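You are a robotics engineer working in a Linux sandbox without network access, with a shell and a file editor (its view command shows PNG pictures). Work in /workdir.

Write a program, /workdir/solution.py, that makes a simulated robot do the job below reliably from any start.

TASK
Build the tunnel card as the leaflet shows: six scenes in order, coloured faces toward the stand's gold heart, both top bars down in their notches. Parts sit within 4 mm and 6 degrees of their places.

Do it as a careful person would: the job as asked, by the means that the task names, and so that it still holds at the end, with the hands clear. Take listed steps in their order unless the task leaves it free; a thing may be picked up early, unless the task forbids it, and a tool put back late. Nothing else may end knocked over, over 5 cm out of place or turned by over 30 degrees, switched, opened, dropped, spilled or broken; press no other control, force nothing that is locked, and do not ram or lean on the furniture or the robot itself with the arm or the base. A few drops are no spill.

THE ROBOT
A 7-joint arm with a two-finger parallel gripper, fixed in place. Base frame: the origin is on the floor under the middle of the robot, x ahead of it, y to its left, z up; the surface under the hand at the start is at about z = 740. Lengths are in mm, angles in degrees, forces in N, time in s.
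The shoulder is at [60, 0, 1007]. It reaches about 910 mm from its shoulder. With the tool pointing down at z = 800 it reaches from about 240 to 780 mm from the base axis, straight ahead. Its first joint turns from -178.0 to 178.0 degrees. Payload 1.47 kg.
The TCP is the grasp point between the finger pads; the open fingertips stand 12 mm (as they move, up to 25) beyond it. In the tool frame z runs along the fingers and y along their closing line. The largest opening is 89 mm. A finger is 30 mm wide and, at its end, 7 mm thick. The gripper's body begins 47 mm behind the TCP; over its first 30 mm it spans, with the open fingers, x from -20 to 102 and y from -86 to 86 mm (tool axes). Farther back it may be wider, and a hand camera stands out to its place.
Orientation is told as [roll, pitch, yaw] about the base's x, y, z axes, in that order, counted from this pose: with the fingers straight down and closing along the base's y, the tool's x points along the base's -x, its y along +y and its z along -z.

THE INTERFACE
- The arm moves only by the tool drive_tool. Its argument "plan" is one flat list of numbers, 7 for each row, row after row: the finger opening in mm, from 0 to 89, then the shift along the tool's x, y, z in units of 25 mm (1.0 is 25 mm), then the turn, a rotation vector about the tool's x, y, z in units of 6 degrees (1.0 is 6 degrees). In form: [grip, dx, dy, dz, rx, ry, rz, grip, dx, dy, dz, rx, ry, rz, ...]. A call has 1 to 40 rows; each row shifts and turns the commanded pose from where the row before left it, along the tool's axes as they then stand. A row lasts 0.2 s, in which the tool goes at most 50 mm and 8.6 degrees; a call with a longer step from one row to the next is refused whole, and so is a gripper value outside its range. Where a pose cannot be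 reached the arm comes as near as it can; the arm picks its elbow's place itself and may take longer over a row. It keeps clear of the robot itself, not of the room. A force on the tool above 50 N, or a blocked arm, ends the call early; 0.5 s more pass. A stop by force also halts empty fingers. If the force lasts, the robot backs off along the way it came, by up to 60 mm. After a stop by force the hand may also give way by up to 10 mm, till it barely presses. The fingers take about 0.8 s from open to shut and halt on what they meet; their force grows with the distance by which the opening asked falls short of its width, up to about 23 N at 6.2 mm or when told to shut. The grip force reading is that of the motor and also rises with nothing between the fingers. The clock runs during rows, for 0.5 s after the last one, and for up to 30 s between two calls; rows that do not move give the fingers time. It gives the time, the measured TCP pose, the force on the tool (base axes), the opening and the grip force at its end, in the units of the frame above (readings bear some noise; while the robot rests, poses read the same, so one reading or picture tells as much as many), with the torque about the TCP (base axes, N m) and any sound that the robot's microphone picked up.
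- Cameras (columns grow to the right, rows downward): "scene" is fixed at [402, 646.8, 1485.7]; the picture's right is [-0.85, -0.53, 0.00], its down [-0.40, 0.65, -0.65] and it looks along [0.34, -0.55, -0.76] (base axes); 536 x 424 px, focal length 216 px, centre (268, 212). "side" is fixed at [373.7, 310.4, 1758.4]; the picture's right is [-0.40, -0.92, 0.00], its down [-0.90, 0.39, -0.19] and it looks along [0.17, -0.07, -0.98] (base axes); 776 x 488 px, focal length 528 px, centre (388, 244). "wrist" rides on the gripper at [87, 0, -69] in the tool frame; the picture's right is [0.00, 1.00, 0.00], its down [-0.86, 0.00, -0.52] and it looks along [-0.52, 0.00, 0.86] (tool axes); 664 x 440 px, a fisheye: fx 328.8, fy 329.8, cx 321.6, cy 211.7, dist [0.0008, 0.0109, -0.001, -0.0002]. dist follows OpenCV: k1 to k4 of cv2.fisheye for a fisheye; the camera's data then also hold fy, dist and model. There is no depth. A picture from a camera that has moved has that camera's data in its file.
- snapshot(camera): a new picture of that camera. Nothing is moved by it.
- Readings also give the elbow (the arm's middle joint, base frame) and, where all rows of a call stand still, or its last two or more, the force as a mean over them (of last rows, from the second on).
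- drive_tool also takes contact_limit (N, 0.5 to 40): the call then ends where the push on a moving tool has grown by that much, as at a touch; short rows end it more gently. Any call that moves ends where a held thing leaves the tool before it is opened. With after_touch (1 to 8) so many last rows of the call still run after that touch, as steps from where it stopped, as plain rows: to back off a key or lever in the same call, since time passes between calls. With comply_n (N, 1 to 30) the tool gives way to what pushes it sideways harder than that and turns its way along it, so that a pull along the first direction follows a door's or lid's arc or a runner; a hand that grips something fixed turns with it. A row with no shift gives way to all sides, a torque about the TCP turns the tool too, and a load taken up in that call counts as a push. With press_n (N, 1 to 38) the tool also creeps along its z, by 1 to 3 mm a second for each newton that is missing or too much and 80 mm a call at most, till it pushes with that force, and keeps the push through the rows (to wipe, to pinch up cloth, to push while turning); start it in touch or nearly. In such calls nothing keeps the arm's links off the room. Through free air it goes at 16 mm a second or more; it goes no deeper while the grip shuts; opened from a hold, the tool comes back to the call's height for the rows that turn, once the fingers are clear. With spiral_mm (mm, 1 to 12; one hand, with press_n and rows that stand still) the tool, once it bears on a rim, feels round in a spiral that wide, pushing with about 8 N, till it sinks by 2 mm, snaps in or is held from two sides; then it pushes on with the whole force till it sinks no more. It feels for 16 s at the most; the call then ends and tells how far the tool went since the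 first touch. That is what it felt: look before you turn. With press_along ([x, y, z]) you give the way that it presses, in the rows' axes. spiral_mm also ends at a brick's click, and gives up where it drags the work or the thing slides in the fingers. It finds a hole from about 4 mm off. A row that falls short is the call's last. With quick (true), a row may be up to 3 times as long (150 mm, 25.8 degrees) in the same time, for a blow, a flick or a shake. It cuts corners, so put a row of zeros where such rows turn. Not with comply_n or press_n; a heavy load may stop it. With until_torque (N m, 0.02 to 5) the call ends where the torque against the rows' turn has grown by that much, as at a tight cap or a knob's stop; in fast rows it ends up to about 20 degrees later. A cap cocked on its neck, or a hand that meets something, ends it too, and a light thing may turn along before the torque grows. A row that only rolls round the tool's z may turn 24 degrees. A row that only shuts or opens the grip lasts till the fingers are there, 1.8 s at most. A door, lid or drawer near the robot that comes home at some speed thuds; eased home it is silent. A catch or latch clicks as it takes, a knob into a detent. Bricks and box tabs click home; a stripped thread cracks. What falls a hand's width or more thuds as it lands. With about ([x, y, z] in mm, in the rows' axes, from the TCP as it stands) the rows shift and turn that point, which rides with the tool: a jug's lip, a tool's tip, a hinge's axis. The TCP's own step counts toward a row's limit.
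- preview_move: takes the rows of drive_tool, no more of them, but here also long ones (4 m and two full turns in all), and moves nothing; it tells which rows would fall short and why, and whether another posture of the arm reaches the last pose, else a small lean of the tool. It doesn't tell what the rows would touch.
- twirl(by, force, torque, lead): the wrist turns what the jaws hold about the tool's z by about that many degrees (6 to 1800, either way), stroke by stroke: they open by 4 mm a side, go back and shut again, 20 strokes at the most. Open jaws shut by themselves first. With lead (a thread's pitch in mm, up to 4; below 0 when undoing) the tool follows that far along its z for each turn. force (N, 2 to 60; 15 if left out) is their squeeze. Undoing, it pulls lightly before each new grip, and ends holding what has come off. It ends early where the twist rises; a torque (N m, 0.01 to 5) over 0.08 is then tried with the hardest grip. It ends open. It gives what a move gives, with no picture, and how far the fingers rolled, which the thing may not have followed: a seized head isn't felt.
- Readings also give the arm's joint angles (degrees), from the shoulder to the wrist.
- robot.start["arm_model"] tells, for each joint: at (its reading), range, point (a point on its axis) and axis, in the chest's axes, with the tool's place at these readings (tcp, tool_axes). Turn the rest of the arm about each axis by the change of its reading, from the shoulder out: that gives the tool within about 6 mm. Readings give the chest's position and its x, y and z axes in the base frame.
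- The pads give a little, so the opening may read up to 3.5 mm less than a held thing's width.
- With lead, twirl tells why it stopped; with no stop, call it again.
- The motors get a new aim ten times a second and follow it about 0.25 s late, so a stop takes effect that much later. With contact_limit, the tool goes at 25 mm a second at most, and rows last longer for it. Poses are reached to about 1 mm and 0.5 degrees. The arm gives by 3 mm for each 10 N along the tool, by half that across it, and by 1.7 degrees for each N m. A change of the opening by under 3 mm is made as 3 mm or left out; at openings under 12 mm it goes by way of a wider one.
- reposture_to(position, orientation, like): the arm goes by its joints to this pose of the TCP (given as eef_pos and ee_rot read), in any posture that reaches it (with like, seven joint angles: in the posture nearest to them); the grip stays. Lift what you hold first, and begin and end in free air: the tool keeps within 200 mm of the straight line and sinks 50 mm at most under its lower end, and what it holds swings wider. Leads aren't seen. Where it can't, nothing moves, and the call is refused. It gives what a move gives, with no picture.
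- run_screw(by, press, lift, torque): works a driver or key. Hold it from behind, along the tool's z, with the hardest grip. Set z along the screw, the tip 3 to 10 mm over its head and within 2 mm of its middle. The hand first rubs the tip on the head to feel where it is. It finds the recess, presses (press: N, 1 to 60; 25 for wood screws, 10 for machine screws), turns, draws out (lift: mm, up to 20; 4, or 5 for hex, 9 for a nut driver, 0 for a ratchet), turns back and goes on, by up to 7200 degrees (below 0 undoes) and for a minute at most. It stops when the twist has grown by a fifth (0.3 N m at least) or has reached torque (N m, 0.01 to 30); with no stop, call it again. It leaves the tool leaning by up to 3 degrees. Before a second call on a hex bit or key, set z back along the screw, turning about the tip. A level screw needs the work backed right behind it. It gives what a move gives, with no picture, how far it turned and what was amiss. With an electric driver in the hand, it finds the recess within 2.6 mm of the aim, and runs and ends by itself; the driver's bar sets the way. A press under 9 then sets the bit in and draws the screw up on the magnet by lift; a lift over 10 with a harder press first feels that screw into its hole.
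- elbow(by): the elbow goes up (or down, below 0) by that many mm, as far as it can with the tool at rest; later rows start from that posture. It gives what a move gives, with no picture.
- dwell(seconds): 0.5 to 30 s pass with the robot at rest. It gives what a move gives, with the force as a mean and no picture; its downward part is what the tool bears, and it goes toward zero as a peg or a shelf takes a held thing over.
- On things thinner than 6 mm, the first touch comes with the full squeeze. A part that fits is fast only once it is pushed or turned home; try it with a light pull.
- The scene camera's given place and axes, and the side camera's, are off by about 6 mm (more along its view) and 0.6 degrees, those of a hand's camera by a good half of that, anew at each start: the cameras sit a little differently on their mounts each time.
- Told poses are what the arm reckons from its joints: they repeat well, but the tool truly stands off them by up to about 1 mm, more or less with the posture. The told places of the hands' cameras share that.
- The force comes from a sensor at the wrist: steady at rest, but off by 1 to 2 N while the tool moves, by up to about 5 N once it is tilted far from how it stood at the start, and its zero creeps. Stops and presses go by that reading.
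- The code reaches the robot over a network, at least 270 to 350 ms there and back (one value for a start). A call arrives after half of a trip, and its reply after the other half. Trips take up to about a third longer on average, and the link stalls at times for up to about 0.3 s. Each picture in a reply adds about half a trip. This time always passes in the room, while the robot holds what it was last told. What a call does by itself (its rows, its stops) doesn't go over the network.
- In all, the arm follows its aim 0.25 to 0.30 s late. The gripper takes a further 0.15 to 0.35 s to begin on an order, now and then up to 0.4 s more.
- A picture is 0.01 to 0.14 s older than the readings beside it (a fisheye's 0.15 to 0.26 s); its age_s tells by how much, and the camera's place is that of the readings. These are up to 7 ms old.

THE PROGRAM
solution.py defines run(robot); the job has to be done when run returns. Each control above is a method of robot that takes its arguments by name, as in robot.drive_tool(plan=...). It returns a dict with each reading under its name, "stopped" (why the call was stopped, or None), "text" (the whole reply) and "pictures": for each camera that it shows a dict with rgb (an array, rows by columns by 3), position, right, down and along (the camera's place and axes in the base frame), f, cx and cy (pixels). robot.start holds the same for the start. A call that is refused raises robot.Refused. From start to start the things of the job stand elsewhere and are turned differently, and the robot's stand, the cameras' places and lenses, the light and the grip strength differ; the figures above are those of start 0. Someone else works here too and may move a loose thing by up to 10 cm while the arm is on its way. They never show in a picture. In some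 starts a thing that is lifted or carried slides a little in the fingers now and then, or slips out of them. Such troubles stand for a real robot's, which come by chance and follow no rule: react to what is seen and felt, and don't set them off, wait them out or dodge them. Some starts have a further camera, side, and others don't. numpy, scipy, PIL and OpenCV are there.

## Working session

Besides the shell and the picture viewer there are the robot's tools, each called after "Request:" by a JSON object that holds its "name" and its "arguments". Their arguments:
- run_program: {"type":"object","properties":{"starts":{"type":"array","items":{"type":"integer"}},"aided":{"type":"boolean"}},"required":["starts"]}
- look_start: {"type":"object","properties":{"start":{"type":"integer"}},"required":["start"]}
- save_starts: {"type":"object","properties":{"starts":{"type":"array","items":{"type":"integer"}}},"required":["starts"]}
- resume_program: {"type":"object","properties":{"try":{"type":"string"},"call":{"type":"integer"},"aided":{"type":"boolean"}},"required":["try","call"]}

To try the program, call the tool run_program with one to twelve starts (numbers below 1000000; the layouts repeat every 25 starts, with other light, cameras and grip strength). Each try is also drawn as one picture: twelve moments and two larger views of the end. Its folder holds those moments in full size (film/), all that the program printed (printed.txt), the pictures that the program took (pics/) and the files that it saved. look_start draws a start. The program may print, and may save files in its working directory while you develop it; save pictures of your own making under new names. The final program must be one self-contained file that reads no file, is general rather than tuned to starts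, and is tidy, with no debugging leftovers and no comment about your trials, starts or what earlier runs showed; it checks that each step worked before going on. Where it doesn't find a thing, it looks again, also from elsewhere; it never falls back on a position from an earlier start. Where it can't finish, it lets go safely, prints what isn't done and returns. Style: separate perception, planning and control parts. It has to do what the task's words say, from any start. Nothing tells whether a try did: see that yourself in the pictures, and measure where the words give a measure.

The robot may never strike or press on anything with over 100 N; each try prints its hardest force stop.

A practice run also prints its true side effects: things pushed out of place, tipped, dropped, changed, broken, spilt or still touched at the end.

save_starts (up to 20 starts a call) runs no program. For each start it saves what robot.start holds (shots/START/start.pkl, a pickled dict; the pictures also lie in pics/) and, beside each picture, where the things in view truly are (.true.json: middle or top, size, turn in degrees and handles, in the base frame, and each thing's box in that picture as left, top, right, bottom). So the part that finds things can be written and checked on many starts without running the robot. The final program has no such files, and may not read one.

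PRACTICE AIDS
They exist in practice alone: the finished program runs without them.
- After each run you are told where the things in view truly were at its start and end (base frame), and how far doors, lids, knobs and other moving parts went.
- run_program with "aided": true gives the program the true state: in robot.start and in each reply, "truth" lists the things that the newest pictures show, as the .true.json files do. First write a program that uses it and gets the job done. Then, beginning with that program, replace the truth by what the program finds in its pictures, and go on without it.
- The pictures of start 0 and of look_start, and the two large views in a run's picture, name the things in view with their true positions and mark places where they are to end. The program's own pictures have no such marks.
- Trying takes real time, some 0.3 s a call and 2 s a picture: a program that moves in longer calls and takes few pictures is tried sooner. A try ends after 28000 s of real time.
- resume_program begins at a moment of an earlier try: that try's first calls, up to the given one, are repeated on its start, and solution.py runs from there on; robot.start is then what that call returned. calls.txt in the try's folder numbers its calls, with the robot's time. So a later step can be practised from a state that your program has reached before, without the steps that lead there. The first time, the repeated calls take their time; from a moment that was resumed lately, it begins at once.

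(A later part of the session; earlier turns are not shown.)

View /workdir/pics/a.png

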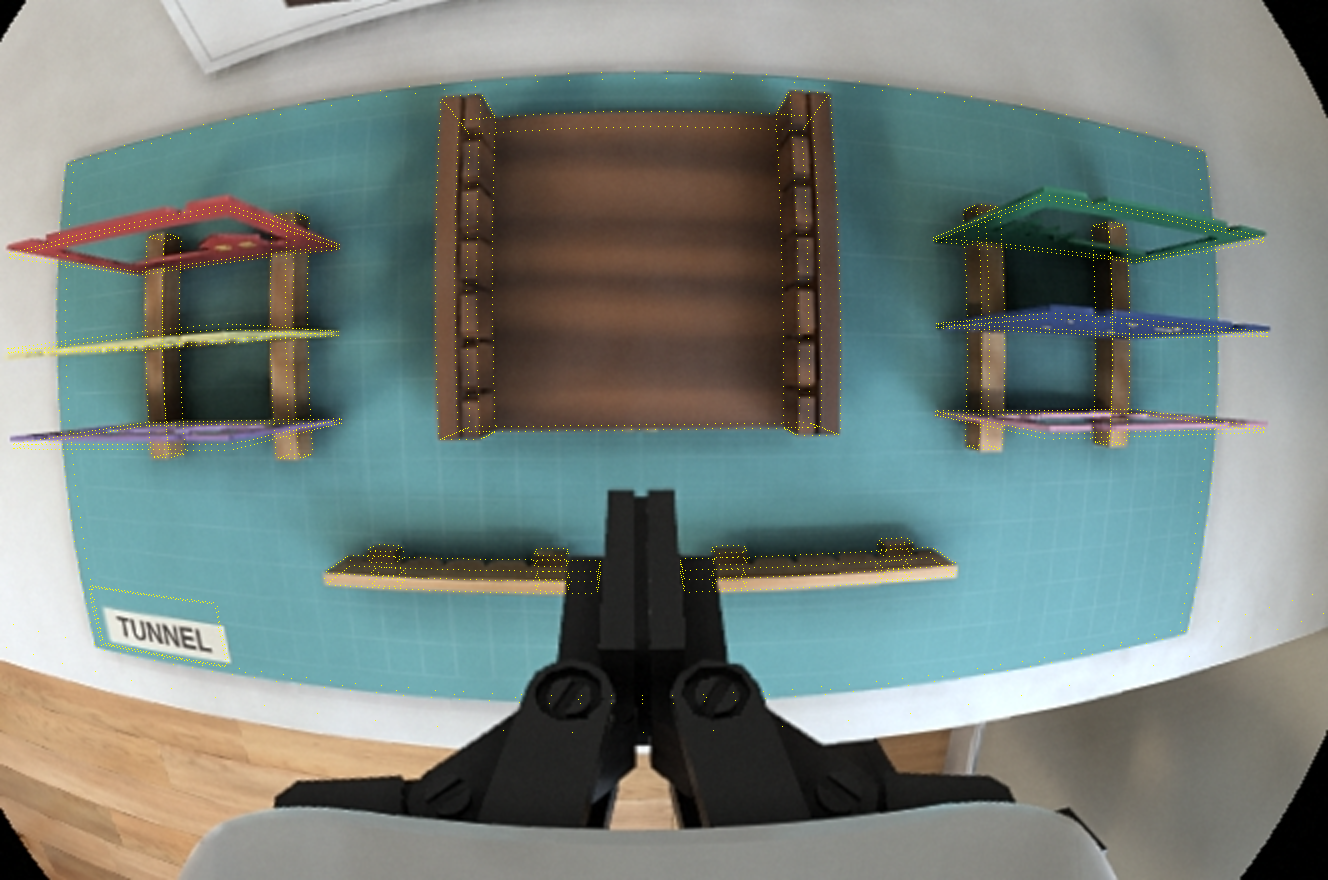

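```bash
cd /workdir && ls -la . src dev && cat src/1_geometry.py src/2_kit.py
```

```text
.:
total 44
drwxr-xr-x  8 agent agent 4096 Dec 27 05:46 .
drwxr-xr-x 22 root  root  4096 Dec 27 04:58 ..
drwxr-xr-x  2 agent agent 4096 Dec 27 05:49 dev
drwxr-xr-x  2 agent agent 4096 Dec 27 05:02 pics
drwxr-xr-x 29 agent agent 4096 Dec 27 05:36 runs
drwxr-xr-x 27 agent agent 4096 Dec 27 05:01 shots
-rw-r--r--  1 agent agent 6571 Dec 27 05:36 solution.py
drwxr-xr-x  2 agent agent 4096 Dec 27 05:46 src
drwxr-xr-x  3 agent agent 4096 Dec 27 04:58 start0
-rw-r--r--  1 agent agent  679 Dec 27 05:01 summ.py

dev:
total 76
drwxr-xr-x 2 agent agent 4096 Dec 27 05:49 .
drwxr-xr-x 8 agent agent 4096 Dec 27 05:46 ..
-rw-r--r-- 1 agent agent 1710 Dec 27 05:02 base.py
-rw-r--r-- 1 agent agent 1595 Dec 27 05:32 col.py
-rw-r--r-- 1 agent agent 3750 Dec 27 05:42 fit0.py
-rw-r--r-- 1 agent agent  176 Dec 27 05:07 he14.npy
-rw-r--r-- 1 agent agent  176 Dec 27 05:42 he19.npy
-rw-r--r-- 1 agent agent 1478 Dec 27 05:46 load.py
-rw-r--r-- 1 agent agent  256 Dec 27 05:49 m19.npy
-rw-r--r-- 1 agent agent  709 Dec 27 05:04 mont.py
-rw-r--r-- 1 agent agent  739 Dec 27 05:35 rim.py
-rw-r--r-- 1 agent agent  830 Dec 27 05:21 slips.py
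-rw-r--r-- 1 agent agent  344 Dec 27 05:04 t1.py
-rw-r--r-- 1 agent agent  665 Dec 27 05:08 t2.py
-rw-r--r-- 1 agent agent 1250 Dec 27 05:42 t3.py
-rw-r--r-- 1 agent agent  393 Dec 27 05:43 t4.py
-rw-r--r-- 1 agent agent  734 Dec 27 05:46 t5.py
-rw-r--r-- 1 agent agent 2024 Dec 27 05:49 t6.py
-rw-r--r-- 1 agent agent 2000 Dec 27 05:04 vis.py

src:
total 48
drwxr-xr-x 2 agent agent  4096 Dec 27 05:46 .
drwxr-xr-x 8 agent agent  4096 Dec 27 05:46 ..
-rw-r--r-- 1 agent agent  5573 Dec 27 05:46 1_geometry.py
-rw-r--r-- 1 agent agent  7217 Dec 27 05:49 2_kit.py
-rw-r--r-- 1 agent agent 22255 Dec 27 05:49 3_perception.py
"""Builds the tunnel card: six scenes into the stand's grooves, then two bars into their notches.

The file has five parts: geometry, the kit, perception, planning and control.
Lengths are in mm, angles in degrees, and a pose is a 4 x 4 matrix.
"""
from collections import namedtuple
from itertools import product

import cv2
import numpy as np
from numpy.linalg import inv, norm
from scipy.optimize import least_squares, linear_sum_assignment
from scipy.spatial.transform import Rotation

# ======================================================================================
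# Geometry
# ======================================================================================

X, Y, Z = np.eye(3)


def frame(position=(0, 0, 0), axes=np.eye(3)):
    pose = np.eye(4)
    pose[:3, :3], pose[:3, 3] = axes, position
    return pose


def shift(x=0.0, y=0.0, z=0.0):
    return frame((x, y, z))


def turn(x=0.0, y=0.0, z=0.0):
    """The turn by a rotation vector."""
    return frame(axes=Rotation.from_rotvec((x, y, z), degrees=True).as_matrix())


def motion(six):
    """The pose made of a shift and a rotation vector."""
    return shift(*six[:3]) @ turn(*six[3:])


def rotation_vector(axes):
    return Rotation.from_matrix(axes).as_rotvec(degrees=True)


def difference(a, b):
    """Distance and angle between two poses."""
    return norm(a[:3, 3] - b[:3, 3]), norm(rotation_vector(a[:3, :3].T @ b[:3, :3]))


def carry(pose, points):
    return np.asarray(points, float) @ pose[:3, :3].T + pose[:3, 3]


def unit(vectors):
    return vectors / (norm(vectors, axis=-1, keepdims=True) + 1e-12)


def angle_between(a, b):
    return np.degrees(np.arccos(np.clip(unit(a) @ unit(b), -1, 1)))


def raised(pose, height):
    return shift(z=height) @ pose


def turned_about(pose, point, rotation):
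    return shift(*point) @ turn(*rotation) @ shift(*-point) @ pose


def interpolate(start, goal, step, angle):
    """Evenly spaced poses after start, up to and including goal."""
    way = goal[:3, 3] - start[:3, 3]
    spin = rotation_vector(start[:3, :3].T @ goal[:3, :3])
    count = int(max(1, np.ceil(norm(way) / step), np.ceil(norm(spin) / angle)))
    return [shift(*way * part) @ start @ turn(*spin * part) for part in np.arange(1, count + 1) / count]


class Boxes:
    """A shape made of oriented boxes."""

    def __init__(self, centre, axes, half):
        self.centre, self.axes, self.half = centre, axes, half

    @classmethod
    def spanning(cls, *spans):
        """From rows of (x0, x1, y0, y1, z0, z1)."""
        ends = np.array(spans, float).reshape(-1, 3, 2)
        return cls(ends.mean(2), np.tile(np.eye(3), (len(ends), 1, 1)), np.ptp(ends, axis=2) / 2)

    @classmethod
    def joined(cls, shapes):
        shapes = list(shapes) or [cls.spanning()]
        return cls(*(np.concatenate([getattr(shape, name) for shape in shapes])
                     for name in ("centre", "axes", "half")))

    def __add__(self, other):
        return Boxes.joined([self, other])

    def placed(self, pose):
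        return Boxes(carry(pose, self.centre), pose[:3, :3] @ self.axes, self.half)

    def heights(self):
        """Lowest and highest z."""
        extent = (np.abs(self.axes[:, 2]) * self.half).sum(1)
        return (self.centre[:, 2] - extent).min(), (self.centre[:, 2] + extent).max()

    def gap(self, other):
        """Least distance to another shape, by separating axes; negative where they overlap."""
        offset = other.centre[None] - self.centre[:, None]
        rough = np.abs(np.einsum("mnk,nkj->mnj", offset, other.axes)) - other.half
        rough = rough.max(2) - norm(self.half, axis=1)[:, None]
        i, j = np.nonzero(rough < 20)
        if not len(i):
            return 20.0
        mine, theirs = self.axes[i].transpose(0, 2, 1), other.axes[j].transpose(0, 2, 1)
        crossed = np.cross(mine[:, :, None], theirs[:, None]).reshape(-1, 9, 3)
        tests = unit(np.concatenate([mine, theirs, crossed + 1e-6 * mine[:, :1]], axis=1))
        apart = (np.abs(tests @ offset[i, j, :, None]) - np.abs(tests @ self.axes[i]) @ self.half[i, :, None]
                 - np.abs(tests @ other.axes[j]) @ other.half[j, :, None])
        return min(20.0, apart.max(1).min())

    def crossed(self, eye, points, margin=0.0, beyond=False):
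        """Which lines of sight to these points (or on beyond them) meet the shape."""
        met = np.zeros(len(points), bool)
        for centre, axes, half in zip(self.centre, self.axes, self.half + margin):
            origin, ways = (eye - centre) @ axes, (points - eye) @ axes + 1e-9
            near, far = (-half - origin) / ways, (half - origin) / ways
            enters, leaves = np.minimum(near, far).max(1), np.maximum(near, far).min(1)
            met |= (leaves > np.maximum(enters, 0)) & (beyond | (enters < 1))
        return met

    def edge_samples(self, spacing):
        """Points along all edges, and the edges' directions."""
        points, directions = [], []
        for centre, axes, half in zip(self.centre, self.axes, self.half):
            for k, a, b in product(range(3), (-1, 1), (-1, 1)):
                count = min(int((2 * half[k] - 4) // spacing) + 1, 45)
                if count > 0:
                    local = np.tile(np.roll([0, a, b], k) * half, (count, 1))
                    local[:, k] = ((np.arange(count) + 0.5) / count * 2 - 1) * (half[k] - 1)
                    points.append(centre + local @ axes.T)
                    directions.append(np.tile(axes[:, k], (count, 1)))
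        return np.vstack(points), np.vstack(directions)


# ======================================================================================
# The kit and the hand
# ======================================================================================

TABLE_HEIGHT = 740.0
BOARD_THICKNESS = 9.0
BOARD_HALF = np.array([165.0, 380.0])
TABLE_FRONT = -190.0                      # along the board's x, which points away from the robot
RAIL_HEIGHT = 16.0
RACKS = (-225.0, 225.0)                   # along the board's y
RACK_SLOTS = (-10.0, 35.0, 80.0)          # along the board's x
BAR_HOLDERS = ((-85.0, -88.0), (-85.0, 88.0))
BOARD_LABEL = Boxes.spanning((-160, -118, 255, 372, -1, 1))

STAND_FLOOR, STAND_WALL = 22.0, 52.0      # heights; the stand's x points away from its heart
GROOVE_PITCH = 22.0
HEART = np.array([-74.0, 0.0, 13.0])
NOTCH_OFFSET = 45.0
CARD_SIZE, BAR_SIZE = (144.0, 105.0, 2.0), (136.0, 32.0, 6.0)
BAR_ABOVE_CARDS = 13.0
LEAFLET_ORDER = (("sky", "navy"), ("mountain", "purple"), ("forest", "green"),
                 ("cottage", "red"), ("garden", "pink"), ("window", "yellow"))

# A plate's x runs along its long side, its y to its top edge, its z out of its coloured face.
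FACING_FRONT = frame(axes=np.column_stack([-Y, Z, -X]))


class Body:
    """A rigid thing: its shape, the colours it shows and where it is believed to be."""

    def __init__(self, name, shape, colours, pose=None):
        self.name, self.shape, self.colours, self.pose = name, shape, colours, pose
        self.edges = shape.edge_samples(4.0)

    @property
    def boxes(self):
        return self.shape.placed(self.pose)

    def colours_from(self, eye):
        """The colours it shows to an eye given in its own frame."""
        return self.colours

    def solid_points(self):
        """Points sure to be material."""
        return self.edges[0][::12]


class Plate(Body):
    """A scene card or a top bar, with its seat in the stand's frame."""

    def __init__(self, name, size, colour, seat):
        self.half = np.array(size) / 2
        super().__init__(name, Boxes.spanning(np.outer(self.half, (-1, 1))), (colour,))
        self.is_card = colour != "timber"
        self.seat = seat
        self.seated = False

    def colours_from(self, eye):
        return self.colours + (("grey",) if self.is_card and eye[2] < 0 else ())

    def standing(self, place):
        """Its pose upright on a place, facing that place's -x."""
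        return place @ shift(z=self.half[1]) @ FACING_FRONT

    def solid_points(self):
        """Points sure to be material: a card's frame, or a bar's back."""
        w, h = self.half[:2]
        rows = (h - 11, h - 17, 4 - h, 14 - h) if self.is_card else (h - 3, h - 11, h - 18)
        points = [(u, v, 0) for u in np.linspace(3 - w, w - 3, 11) for v in rows]
        return np.array(points + [(u, v, 0) for u in (3 - w, w - 3) for v in np.linspace(3 - h, h - 3, 7)])

    def notch_points(self):
        """Points inside its notches."""
        if self.is_card:
            return np.array([(side * NOTCH_OFFSET + u, self.half[1] - v, 0)
                             for side, u, v in product((-1, 1), (-1.5, 0, 1.5), (2, 3.5, 5))])
        return np.array([((k - 2.5) * GROOVE_PITCH, v - self.half[1], 0) for k in range(6) for v in (1.5, 3)])


class Scene:
    """Everything on the table, as far as it is known."""

    def __init__(self):
        (depth, length), top = BOARD_HALF, -BOARD_THICKNESS
        self.board = Body("board", Boxes.spanning((-depth, depth, -length, length, top, 0)), ("teal",))
        rails = [(-27.5, 97.5, y + side - 7, y + side + 7, 0, RAIL_HEIGHT) for y in RACKS for side in (-45, 45)]
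        holders = [(x + a - 3, x + a + 3, y + b - 8, y + b + 8, 0, 12)
                   for (x, y), a, b in product(BAR_HOLDERS, (-6.3, 6.3), (-44, 44))]
        self.fixtures = Body("racks", Boxes.spanning(*rails, *holders), ("timber", "grey"))
        self.stand = Body("stand", Boxes.spanning((-74, 74, -84, 84, 0, STAND_FLOOR),
                                                  (-74, 74, 66, 84, STAND_FLOOR, STAND_WALL),
                                                  (-74, 74, -84, -66, STAND_FLOOR, STAND_WALL)), ("timber", "grey"))
        card_top = STAND_FLOOR + CARD_SIZE[1]
        self.cards = [Plate(name + " card", CARD_SIZE, colour,
                            shift((2.5 - k) * GROOVE_PITCH, 0, card_top - CARD_SIZE[1] / 2) @ FACING_FRONT)
                      for k, (name, colour) in enumerate(LEAFLET_ORDER)]
        self.bars = [Plate(name + " bar", BAR_SIZE, "timber",
                           shift(0, side * NOTCH_OFFSET, card_top + BAR_ABOVE_CARDS - BAR_SIZE[1] / 2)
                           @ turn(z=90) @ FACING_FRONT)
                     for name, side in (("right", -1), ("left", 1))]
        self.parts = self.cards + self.bars
        self.table = Boxes.spanning((TABLE_FRONT, 600, -900, 900, top - 40, top))
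        # The hand stays in front of the leaflet, which leans back behind the board, and near the board's ends.
        leaflet = Boxes.spanning((0, 200, -320, 320, 0, 300)).placed(shift(depth + 22, 0, top) @ turn(y=19))
        self.bounds = leaflet + Boxes.spanning((-400, 600, -900, -length - 290, -50, 600),
                                               (-400, 600, length + 290, 900, -50, 600))

    @property
    def level(self):
        """Height of the board's top."""
        return self.board.pose[2, 3]

    def set_board(self, pose):
        self.board.pose = self.fixtures.pose = pose

    def set_stand(self, pose):
        """Seated parts go along with the stand."""
        for part in self.parts:
            if part.seated:
                part.pose = pose @ inv(self.stand.pose) @ part.pose
        self.stand.pose = pose

    def things(self, without=()):
        """The boxes of all that stands on the board."""
        return Boxes.joined(body.boxes for body in [self.fixtures, self.stand] + self.parts
                            if body.pose is not None and body not in without)

    def obstacles(self, without=()):
        return self.things(without) + (self.board.shape + self.table + self.bounds).placed(self.board.pose)


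TOOL_DOWN = frame(axes=np.diag([-1.0, 1.0, -1.0]))
CAMERA_IN_TOOL = np.array([87.0, 0.0, -69.0])


def fingertip(opening):
    """How far the fingertips stand beyond the TCP: the fingers swing on links of 55 mm."""
    return np.sqrt(55.0 ** 2 - (opening / 2 - 8.2) ** 2) - 29.7


def finger_shape(opening):
    """Pads, ribs and links of both fingers in the tool frame."""
    # Half width; from and to outward of the pad's face; from and to along z from the tip.
    pieces = ((16, 0, 6.5, -42, 0), (8, 6.5, 13.5, -45, -10), (19, 3, 20, -100, -39),
              (8, 20, 33, -70, -51), (8, 33, 52, -110, -58))
    face, tip = opening / 2, fingertip(opening)
    return Boxes.spanning(*[(-width, width, side * (face + a), side * (face + b), tip + c, tip + d)
                            for width, a, b, c, d in pieces for side in (-1, 1)])


GRIPPER_BODY = Boxes.spanning((-38, 38, -54, 54, -150, -47))
CAMERA_AND_WRIST = Boxes.spanning((38, 104, -26, 26, -110, -47), (-52, 52, -52, 52, -280, -150))


def hand_shape(opening):
    return finger_shape(opening) + GRIPPER_BODY + CAMERA_AND_WRIST
```

```bash
cd /workdir && cat src/3_perception.py
```

```text
# ======================================================================================
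# Perception
# ======================================================================================

# Hues as (log red/green, log blue/green), counted from the board's teal to cancel the light's cast.
HUES = (("teal", 0.02, -0.01), ("grey", 0.39, -0.03), ("timber", 0.60, -0.32), ("timber", 0.74, -0.20),
        ("navy", 0.15, 0.41), ("purple", 0.56, 0.41), ("green", -0.26, -0.25), ("red", 1.15, -0.03),
        ("pink", 0.77, 0.15), ("yellow", 0.40, -0.47))
TYPICAL_TEAL = np.array([-0.37, 0.03, 4.85], np.float32)

Edges = namedtuple("Edges", "picture points pixels normals missed")
Fit = namedtuple("Fit", "pose hits misses doubt")


class Picture:
    """A picture with its camera, and each pixel's colour class."""

    def __init__(self, shot, mount=np.eye(4), hand=None):
        axes = np.column_stack([shot["right"], shot["down"], shot["along"]])
        self.told = frame(shot["position"], Rotation.from_matrix(axes).as_matrix())
        self.pose = self.told @ mount
        self.focal = np.array([shot["f"], shot.get("fy", shot["f"])])
        self.centre = np.array([shot["cx"], shot["cy"]])
        self.lens = np.r_[1.0, shot["dist"]] if shot.get("model") == "fisheye" else None
        self.hand = hand or Boxes.spanning()
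        self.rgb = np.asarray(shot["rgb"], np.float32)
        self.size = np.array(self.rgb.shape[1::-1])
        logs = np.log(cv2.GaussianBlur(self.rgb, (0, 0), 0.8) + 8)
        tone = np.dstack([logs[..., 0] - logs[..., 1], logs[..., 2] - logs[..., 1], logs.mean(2)])
        teal = (tone[..., 0] < -0.24) & (np.abs(tone[..., 1]) < 0.17)
        tone -= np.median(tone[teal], axis=0) if teal.sum() > 1500 else TYPICAL_TEAL
        self.hue = np.argmin([(tone[..., 0] - a) ** 2 + (tone[..., 1] - b) ** 2 for _, a, b in HUES], axis=0)
        self.brightness = tone[..., 2].copy()

    @property
    def eye(self):
        return self.pose[:3, 3]

    def mask(self, *colours):
        return np.array([name in colours for name, _, _ in HUES])[self.hue]

    def _bend(self, angle):
        return angle * np.polynomial.polynomial.polyval(angle ** 2, self.lens)

    def project(self, points, camera=None):
        camera = self.pose if camera is None else camera
        local = (points - camera[:3, 3]) @ camera[:3, :3]
        if self.lens is None:
            return local[..., :2] / local[..., 2:] * self.focal + self.centre
        radius = norm(local[..., :2], axis=-1, keepdims=True) + 1e-9
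        return local[..., :2] / radius * self._bend(np.arctan2(radius, local[..., 2:])) * self.focal + self.centre

    def rays(self, pixels):
        flat = (pixels - self.centre) / self.focal
        if self.lens is None:
            return unit(np.c_[flat, np.ones(len(flat))]) @ self.pose[:3, :3].T
        angles = np.linspace(0, 1.6, 200)
        angle = np.interp(norm(flat, axis=1), self._bend(angles), angles)
        return np.c_[unit(flat) * np.sin(angle)[:, None], np.cos(angle)] @ self.pose[:3, :3].T

    def on_level(self, pixels, height):
        """Where the pixels' rays come down to a height."""
        rays = self.rays(pixels)
        return self.eye + rays * (height - self.eye[2]) / np.minimum(rays[:, 2:], -0.05)

    def holds(self, pixels, border=8):
        inside = ((pixels > border) & (pixels < self.size - border)).all(-1)
        return inside if self.lens is None else inside & (norm((pixels - self.centre) / self.focal, axis=-1) < 1.0)

    def sees(self, points, screens):
        return self.holds(self.project(points)) & ~(screens + self.hand).crossed(self.eye, points, margin=2.5)

    def share(self, mask, points, screens):
        """How many of the points that are in sight lie on the mask, and how many are in sight."""
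        seen = points[self.sees(points, screens)]
        return np.array([sample(mask, self.project(seen)).sum() if len(seen) else 0.0, len(seen)])


def sample(image, pixels):
    grid = pixels.reshape(-1, pixels.shape[-2], 2).astype(np.float32)
    values = cv2.remap(image.astype(np.float32, copy=False), grid, None, cv2.INTER_LINEAR)
    return values.reshape(pixels.shape[:-1] + image.shape[2:])


def pixels_of(mask):
    return np.argwhere(mask)[:, ::-1].astype(float)


def opened(mask, size):
    return cv2.morphologyEx(mask.astype(np.uint8), cv2.MORPH_OPEN, np.ones((size, size), np.uint8)) > 0


# ---- Fine poses, from the outlines of known shapes


def find_steps(picture, colours, pixels, normals, reach, against=None):
    """Finds where the colours end along each normal. Gives the places, which count, and where the colours lack."""
    offsets = np.arange(-reach - 4, reach + 4.1, 0.5)
    lines = pixels[:, None] + offsets[:, None] * normals[:, None]
    own = sample(picture.mask(*colours), lines)
    other = 1 - own if against is None else sample(picture.mask(*against), lines)
    inside, outside = (own[:, 2:-14] + own[:, 4:-12]) / 2, (other[:, 12:-4] + other[:, 14:-2]) / 2
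    rows = np.arange(len(pixels))
    best = (inside + outside - 0.02 * np.abs(offsets[8:-8])).argmax(1)
    across = normals[:, None, ::-1] * (1, -1)
    profile = np.mean([sample(picture.rgb, lines + side * across) for side in (-1, 0, 1)], axis=0)
    window = profile[rows[:, None], best[:, None] + np.arange(1, 16)]
    contrast = window[:, -1] - window[:, 0]
    blend = ((window - window[:, :1]) * contrast[:, None]).sum(2) / ((contrast ** 2).sum(1)[:, None] + 1e-6)
    place = offsets[best + 8] + 3.5 - 0.5 * (blend.clip(-0.2, 1.2).sum(1) - 0.5)
    found = (inside[rows, best] > 0.7) & (outside[rows, best] > 0.45) & (norm(contrast, axis=1) > 14)
    lacking = own[:, len(offsets) // 2 - 7:len(offsets) // 2 - 2].max(1) < 0.3
    return pixels + place[:, None] * normals, found, lacking


def find_edges(picture, body, pose, screens, reach):
    """Looks for a body's outline near where this pose puts it."""
    eye = carry(inv(pose), picture.eye)
    points, along = body.edges
    outward = unit(np.cross(along, points - eye))
    one_side, other_side = (body.shape.crossed(eye, points + side * outward, beyond=True) for side in (0.3, -0.3))
    outward[one_side] *= -1
    keep = (one_side != other_side) & ~body.shape.crossed(eye, points + 2.5 * outward, beyond=True)
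    keep &= body.shape.crossed(eye, points - 2.5 * outward, beyond=True)
    keep &= picture.sees(carry(pose, points), screens)
    if not keep.any():
        return Edges(picture, np.zeros((0, 3)), np.zeros((0, 2)), np.zeros((0, 2)), 0)
    points = points[keep]
    pixels, ahead, out = (picture.project(carry(pose, points + 0.5 * way)) for way in (0, along[keep], outward[keep]))
    normals = unit(ahead - pixels)[:, ::-1] * (1, -1)
    normals *= np.sign(((out - pixels) * normals).sum(1, keepdims=True))
    against = None if isinstance(body, Plate) else ("grey",) if "teal" in body.colours else ("teal",)
    places, found, lacking = find_steps(picture, body.colours_from(eye), pixels, normals, reach, against)
    return Edges(picture, points[found], places[found], normals[found], int(lacking.sum()))


def edge_errors(edges, pose, camera=None):
    return ((edges.picture.project(carry(pose, edges.points), camera) - edges.pixels) * edges.normals).sum(1)


def refine(body, guess, pictures, screens, spread, pivot=(0, 0, 0)):
    """Fits a body's outline to the pictures; spread tells how far each freedom may be from the guess."""
    def pose(scaled):
        return guess @ shift(*pivot) @ motion(scaled * spread) @ inv(shift(*pivot))

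    def errors(scaled):
        return np.concatenate([edge_errors(edges, pose(scaled)) for edges in found])

    state = np.zeros(6)
    for reach, scale in ((12, 3.0), (6, 1.0), (2.5, 0.6), (1.5, 0.6)):
        found = [find_edges(picture, body, pose(state), screens, reach) for picture in pictures]
        result = least_squares(lambda scaled: np.r_[errors(scaled), scaled], state, loss="soft_l1", f_scale=scale)
        state = result.x
    slope = result.jac[:-6] / spread
    doubt = np.sqrt(np.diag(inv(slope.T @ slope + np.diag(1 / np.square(spread)))))
    return Fit(pose(state), int((np.abs(errors(state)) < 1.3).sum()), sum(edges.missed for edges in found), doubt)


def is_sound(fit, hits=25, doubt=1.0):
    return fit.hits >= hits and fit.misses <= 0.15 * fit.hits and fit.doubt[:3].max() < doubt


def calibrate(scene, pictures):
    """Fits the board, the stand and the hand camera's mount together. Gives the mount and the stand's fit."""
    board, stand = scene.board.pose, scene.stand.pose
    spread = np.array([20, 20, 5, 20, 20, 5, 5, 4, 4, 6, 0.4, 0.4, 0.4])

    def unpack(scaled):
        v = scaled * spread
        on_board = board @ motion([v[0], v[1], v[6], 0, 0, v[2]])
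        return {scene.board: on_board, scene.fixtures: on_board,
                scene.stand: stand @ motion([v[3], v[4], v[6], 0, 0, v[5]])}, motion(v[7:])

    def errors(scaled):
        poses, mount = unpack(scaled)
        return np.concatenate([edge_errors(edges, poses[body], edges.picture.told @ mount)
                               * (1.0 if body is scene.stand else 0.5) for body, edges in found] + [scaled])

    state = np.zeros(len(spread))
    for reach, scale in ((14, 3.0), (7, 1.0), (3, 0.5), (1.5, 0.5)):
        found = [(body, find_edges(picture, body, pose, scene.things([body]), reach))
                 for picture in pictures for body, pose in unpack(state)[0].items()]
        state = least_squares(errors, state, loss="soft_l1", f_scale=scale).x
        poses, mount = unpack(state)
        for picture in pictures:
            picture.pose = picture.told @ mount
    scene.set_board(poses[scene.board])
    scene.set_stand(poses[scene.stand])
    return mount


# ---- Rough poses, from coloured areas


def find_board(pictures):
    """The pose of the largest teal area on the table, and its size; None if there is none."""
    cell, span = 5.0, 1300.0
    grid = np.zeros((int(2 * span / cell),) * 2, np.uint8)
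    for picture in pictures:
        points = picture.on_level(pixels_of(opened(picture.mask("teal"), 3)), TABLE_HEIGHT + BOARD_THICKNESS)
        cells = ((points[norm(points[:, :2], axis=1) < span - cell, :2] + span) / cell).astype(int)
        grid[cells[:, 1], cells[:, 0]] = 1
    grid = opened(cv2.morphologyEx(grid, cv2.MORPH_CLOSE, np.ones((3, 3), np.uint8)), 3)
    count, labels, stats, _ = cv2.connectedComponentsWithStats(grid.astype(np.uint8))
    if count < 2 or stats[1:, cv2.CC_STAT_AREA].max() * cell ** 2 < 20000:
        return None
    area = pixels_of(labels == 1 + stats[1:, cv2.CC_STAT_AREA].argmax())
    centre, size, heading = cv2.minAreaRect(((area + 0.5) * cell - span).astype(np.float32))
    pose = shift(*centre, TABLE_HEIGHT + BOARD_THICKNESS) @ turn(z=heading + (90 if size[0] > size[1] else 0))
    return pose if pose[:2, 0] @ pose[:2, 3] > 0 else pose @ turn(z=180), np.sort(size)


Clue = namedtuple("Clue", "picture rays distances")
STRIDE = 3


def gather_clue(picture, body, scene):
    """The rays that nothing but this body explains, and each pixel's distance from where the body may be."""
    def thinned(mask):
        return mask[::STRIDE, ::STRIDE]

    def covered_by(shape, margin):
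        return shape.crossed(picture.eye, picture.eye + rays, margin, beyond=True).reshape(grey.shape)

    grey, timber, bright = thinned(picture.mask("grey")), thinned(picture.mask("timber")), thinned(picture.brightness)
    pixels = pixels_of(np.ones_like(grey)) * STRIDE
    rays, board = picture.rays(pixels), scene.board.pose
    blind = covered_by(picture.hand, 3) | ~picture.holds(pixels, 2).reshape(grey.shape)
    others = [part for part in scene.parts if part is not body and part.pose is not None]
    cards = covered_by(Boxes.joined(part.boxes for part in others if part.is_card), 3)
    wood = covered_by(Boxes.joined([scene.fixtures.boxes] + [part.boxes for part in others if not part.is_card]), 2.5)
    on_board = covered_by(scene.board.boxes, -3)
    near_board = covered_by(Boxes.spanning((TABLE_FRONT + 4, 185, -520, 520, -9, -8)).placed(board), 0)
    if body is scene.stand:
        own, possible = timber & near_board & ~wood, ~thinned(picture.mask("teal"))
    else:
        stand = covered_by(scene.stand.boxes, 2.5)
        if body.is_card:
            face = thinned(picture.mask(*body.colours))
            back = grey & on_board & ~cards & ~wood & (~stand | (bright > 0)) & ~covered_by(BOARD_LABEL.placed(board), 0)
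            own, possible = face | back, face | grey | cards | wood | stand
        else:
            own, possible = timber & near_board & ~wood & (~stand | (bright > 0)), timber | cards
    distances = cv2.distanceTransform((~(possible | blind)).astype(np.uint8), cv2.DIST_L2, 3) * STRIDE
    return Clue(picture, rays[opened(own & ~blind, 2).ravel()], distances)


def densest_spot(clues, scene):
    """The place above the board that most of the clues' rays pass; None if there are too few."""
    grid = np.mgrid[-220:220:15, -520:520:15, 5:140:30].reshape(3, -1).T
    spots, votes = carry(scene.board.pose, grid), np.zeros(len(grid))
    for clue in clues:
        rays, ways = clue.rays[::1 + len(clue.rays) // 300], spots - clue.picture.eye
        off = (ways ** 2).sum(1)[:, None] - (ways @ rays.T) ** 2
        votes += np.sqrt(np.exp(-off / (2 * 45.0 ** 2)).sum(1) * len(clue.rays) / max(len(rays), 1))
    return spots[votes.argmax()] if votes.max() > 6 else None


def mismatch(body, clues, poses, floor):
    """For many poses at once: how badly the body covers its rays and keeps to where it may be."""
    def penalty(distance):
        return (distance / (distance + 5) + np.minimum(distance, 80) / 250).mean(1)

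    ends = np.vstack([body.shape.centre - body.shape.half, body.shape.centre + body.shape.half])
    middle, half = (ends.min(0) + ends.max(0)) / 2, np.ptp(ends, axis=0) / 2
    axes, places = poses[:, :3, :3], poses[:, :3, 3]
    points = body.solid_points() @ axes.transpose(0, 2, 1) + places[:, None]
    total = np.maximum(floor - points[..., 2].min(1), 0) / 20
    for picture, rays, distances in clues:
        if len(rays) > 10:
            ways = rays[::1 + len(rays) // 120] @ axes
            eye = (picture.eye - places)[:, None] @ axes - middle
            i, j = [1, 2, 0], [2, 0, 1]
            a, b = ways[..., i], ways[..., j]
            apart = np.abs(eye[..., i] * b - eye[..., j] * a) - half[i] * np.abs(b) - half[j] * np.abs(a)
            total += penalty(np.maximum((apart / (np.hypot(a, b) + 1e-9)).max(2), 0)) * min(len(rays) / 150, 1)
        pixels = picture.project(points)
        total += penalty(sample(distances, pixels / STRIDE) * norm(points - picture.eye, axis=2) / picture.focal[0])
    return total


def search_pose(body, clues, spot, scene):
    """The best pose near a spot, by a random search that narrows down; the stand stays flat on the board."""
    random = np.random.default_rng(0)
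    free = np.ones(6) if isinstance(body, Plate) else np.array([1.0, 1, 0, 0, 0, 1])

    def jittered(poses, distance, angle):
        steps = random.normal(size=(len(poses), 6)) * free * random.uniform(0.2, 1.3, (len(poses), 1))
        moved = poses.copy()
        moved[:, :3, :3] = Rotation.from_rotvec(steps[:, 3:] * angle, degrees=True).as_matrix() @ poses[:, :3, :3]
        moved[:, :3, 3] += steps[:, :3] * distance
        return moved

    floor = scene.level - BOARD_THICKNESS - 2
    seed = frame(np.r_[spot[:2], spot[2] if free.all() else scene.level])
    poses = jittered(np.tile(seed, (1500, 1, 1)), 30, 150)
    costs = mismatch(body, clues, poses, floor)
    for size, count in zip(np.geomspace(20, 0.7, 36), np.geomspace(150, 4, 36).astype(int)):
        best = costs.argsort()[:count]
        brood = 450 // count
        family = jittered(np.repeat(poses[best], brood, axis=0), size, size)
        family[::brood] = poses[best]
        costs = mismatch(body, clues, family, floor)
        chosen = costs.reshape(count, brood).argmin(1) + np.arange(count) * brood
        poses, costs = family[chosen], costs[chosen]
    return poses[costs.argmin()]


# ---- The things of the job

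FLAT_SPREAD = np.array([4, 4, 0.01, 0.001, 0.001, 2.0])
STANDING_SPREAD = np.array([6, 0.5, 4, 3, 2, 0.2])
SEATED_SPREAD = np.array([3, 5, 3, 3, 2, 2.0])
FREE_SPREAD = np.array([6, 6, 6, 5, 5, 5.0])


def track_stand(scene, pictures, guess=None):
    guess = scene.stand.pose if guess is None else guess
    riders = [part.shape.placed(guess @ inv(scene.stand.pose) @ part.pose) for part in scene.parts if part.seated]
    screens = scene.things([scene.stand] + [part for part in scene.parts if part.seated]) + Boxes.joined(riders)
    return refine(scene.stand, guess, pictures, screens, FLAT_SPREAD)


def search_stand(scene, pictures, facing):
    """A rough pose of the stand with its x nearest to a direction; None if it isn't seen."""
    clues = [gather_clue(picture, scene.stand, scene) for picture in pictures]
    spot = densest_spot(clues, scene)
    if spot is None:
        return None
    pose = search_pose(scene.stand, clues, spot, scene)
    return pose if pose[:3, 0] @ facing > 0 else pose @ turn(z=180)


def shows_heart(scene, pictures, pose):
    """Whether the gold heart is where this pose of the stand puts it."""
    points = carry(pose, HEART + np.mgrid[0:1, -2:3, -2:3].reshape(3, -1).T)
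    gold, seen = sum((picture.share(picture.mask("yellow"), points, scene.things([scene.stand]))
                      for picture in pictures if carry(inv(pose), picture.eye)[0] < HEART[0] - 40), np.zeros(2))
    return gold > 0.3 * max(seen, 10)


def identify_cards(scene, pictures):
    """Tells by colour which card stands in which slot; a card that isn't seen there is left without a pose."""
    model = scene.cards[0]
    slots = [model.standing(scene.board.pose @ shift(x, y)) for x, y in product(RACK_SLOTS, RACKS)]
    strip = model.solid_points()
    strip = strip[strip[:, 1] > model.half[1] - 12]
    shares = np.zeros((len(scene.cards), len(slots)))
    for (i, card), (j, slot) in product(enumerate(scene.cards), enumerate(slots)):
        screens = Boxes.joined(model.shape.placed(other) for other in slots if other is not slot)
        hits, seen = sum(picture.share(picture.mask(*card.colours), carry(slot, strip), screens) for picture in pictures)
        shares[i, j] = hits / max(seen, 5)
    for i, j in zip(*linear_sum_assignment(-shares)):
        scene.cards[i].pose = slots[j] if shares[i, j] > 0.25 else None


def fit_standing(scene, part, pictures, guess):
    """Fits a plate that stands on its lower edge at about this pose."""
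    return refine(part, guess, pictures, scene.things([part]), STANDING_SPREAD, pivot=(0, -part.half[1], 0))


def fit_anyhow(scene, part, pictures, spot=None):
    """Fits a plate that may lie or lean in any way; None if it isn't seen."""
    clues = [gather_clue(picture, part, scene) for picture in pictures]
    spot = densest_spot(clues, scene) if spot is None else spot
    if spot is None:
        return None
    pose, screens = search_pose(part, clues, spot, scene), scene.things([part])
    if part.is_card and face_evidence(part, pose, pictures, screens) < 0:
        pose = pose @ turn(y=180)
    fit = refine(part, pose, pictures, screens, FREE_SPREAD)
    ways_up = (fit.pose, fit.pose @ turn(z=180))
    return fit._replace(pose=max(ways_up, key=lambda way: notch_evidence(part, way, pictures, screens)))


def face_evidence(card, pose, pictures, screens):
    """Positive if the pictures show the coloured face on the side where this pose has it."""
    points, evidence = carry(pose, card.solid_points()), 0.0
    for picture in pictures:
        coloured, grey = (picture.share(picture.mask(*colours), points, screens)[0]
                          for colours in (card.colours, ("grey",)))
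        evidence += (coloured - grey) * unit(carry(inv(pose), picture.eye))[2]
    return evidence


def notch_evidence(part, pose, pictures, screens):
    """Positive if the pictures show gaps where this pose has the notches."""
    evidence = 0.0
    for picture in pictures:
        gaps, left, right = (carry(pose, part.notch_points() + (step, 0, 0)) for step in (0, -11, 11))
        seen = picture.sees(gaps, screens) & picture.sees(left, screens) & picture.sees(right, screens)
        gaps, left, right = (np.log(sample(picture.rgb, picture.project(points)) + 8) for points in (gaps, left, right))
        contrast = np.minimum(norm(gaps - left, axis=1), norm(gaps - right, axis=1)).clip(0, 0.4)
        evidence += (contrast[seen] - 0.12).sum() * abs(unit(carry(inv(pose), picture.eye))[2])
    return evidence


def outer_corner(picture, card, pose):
    """The corner of a held card that stands out farthest from the hand, in the card's frame."""
    corners = np.array(list(product((-1, 1), (-1, 1), (0,)))) * card.half
    return corners[picture.project(carry(pose, corners))[:, 1].argmin()]


def find_held_corner(picture, card, pose):
    """The pixel at which a held card, seen edge-on, ends; None if it isn't seen."""
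    column, row = picture.project(carry(pose, outer_corner(picture, card, pose))).round().astype(int)
    band = np.zeros(picture.hue.shape, np.uint8)
    band[:, max(column - 14, 0):column + 15] = picture.mask(*card.colours)[:, max(column - 14, 0):column + 15]
    _, labels = cv2.connectedComponents(band)
    stem = labels[max(row + 45, 0):row + 110]
    if np.count_nonzero(stem) < 60:
        return None
    rim = pixels_of(labels == np.bincount(stem[stem > 0]).argmax())
    top = rim[:, 1].min()
    tip = np.array([[rim[(rim[:, 1] > top) & (rim[:, 1] < top + 6), 0].mean(), top]])
    place, found, _ = find_steps(picture, card.colours, tip, np.array([[0.0, -1.0]]), 1.5)
    return None if top < 5 else place[0] if found[0] else tip[0]


def fit_held(picture, card, pose, corner, spread, pivot):
    """The likeliest pose of a held card whose outer corner is seen at this pixel."""
    def moved(scaled):
        return pose @ shift(*pivot) @ motion(scaled * spread) @ inv(shift(*pivot))

    point = outer_corner(picture, card, pose)
    return moved(least_squares(lambda scaled: np.r_[(picture.project(carry(moved(scaled), point)) - corner) / 0.4, scaled],
                               np.zeros(6)).x)
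```

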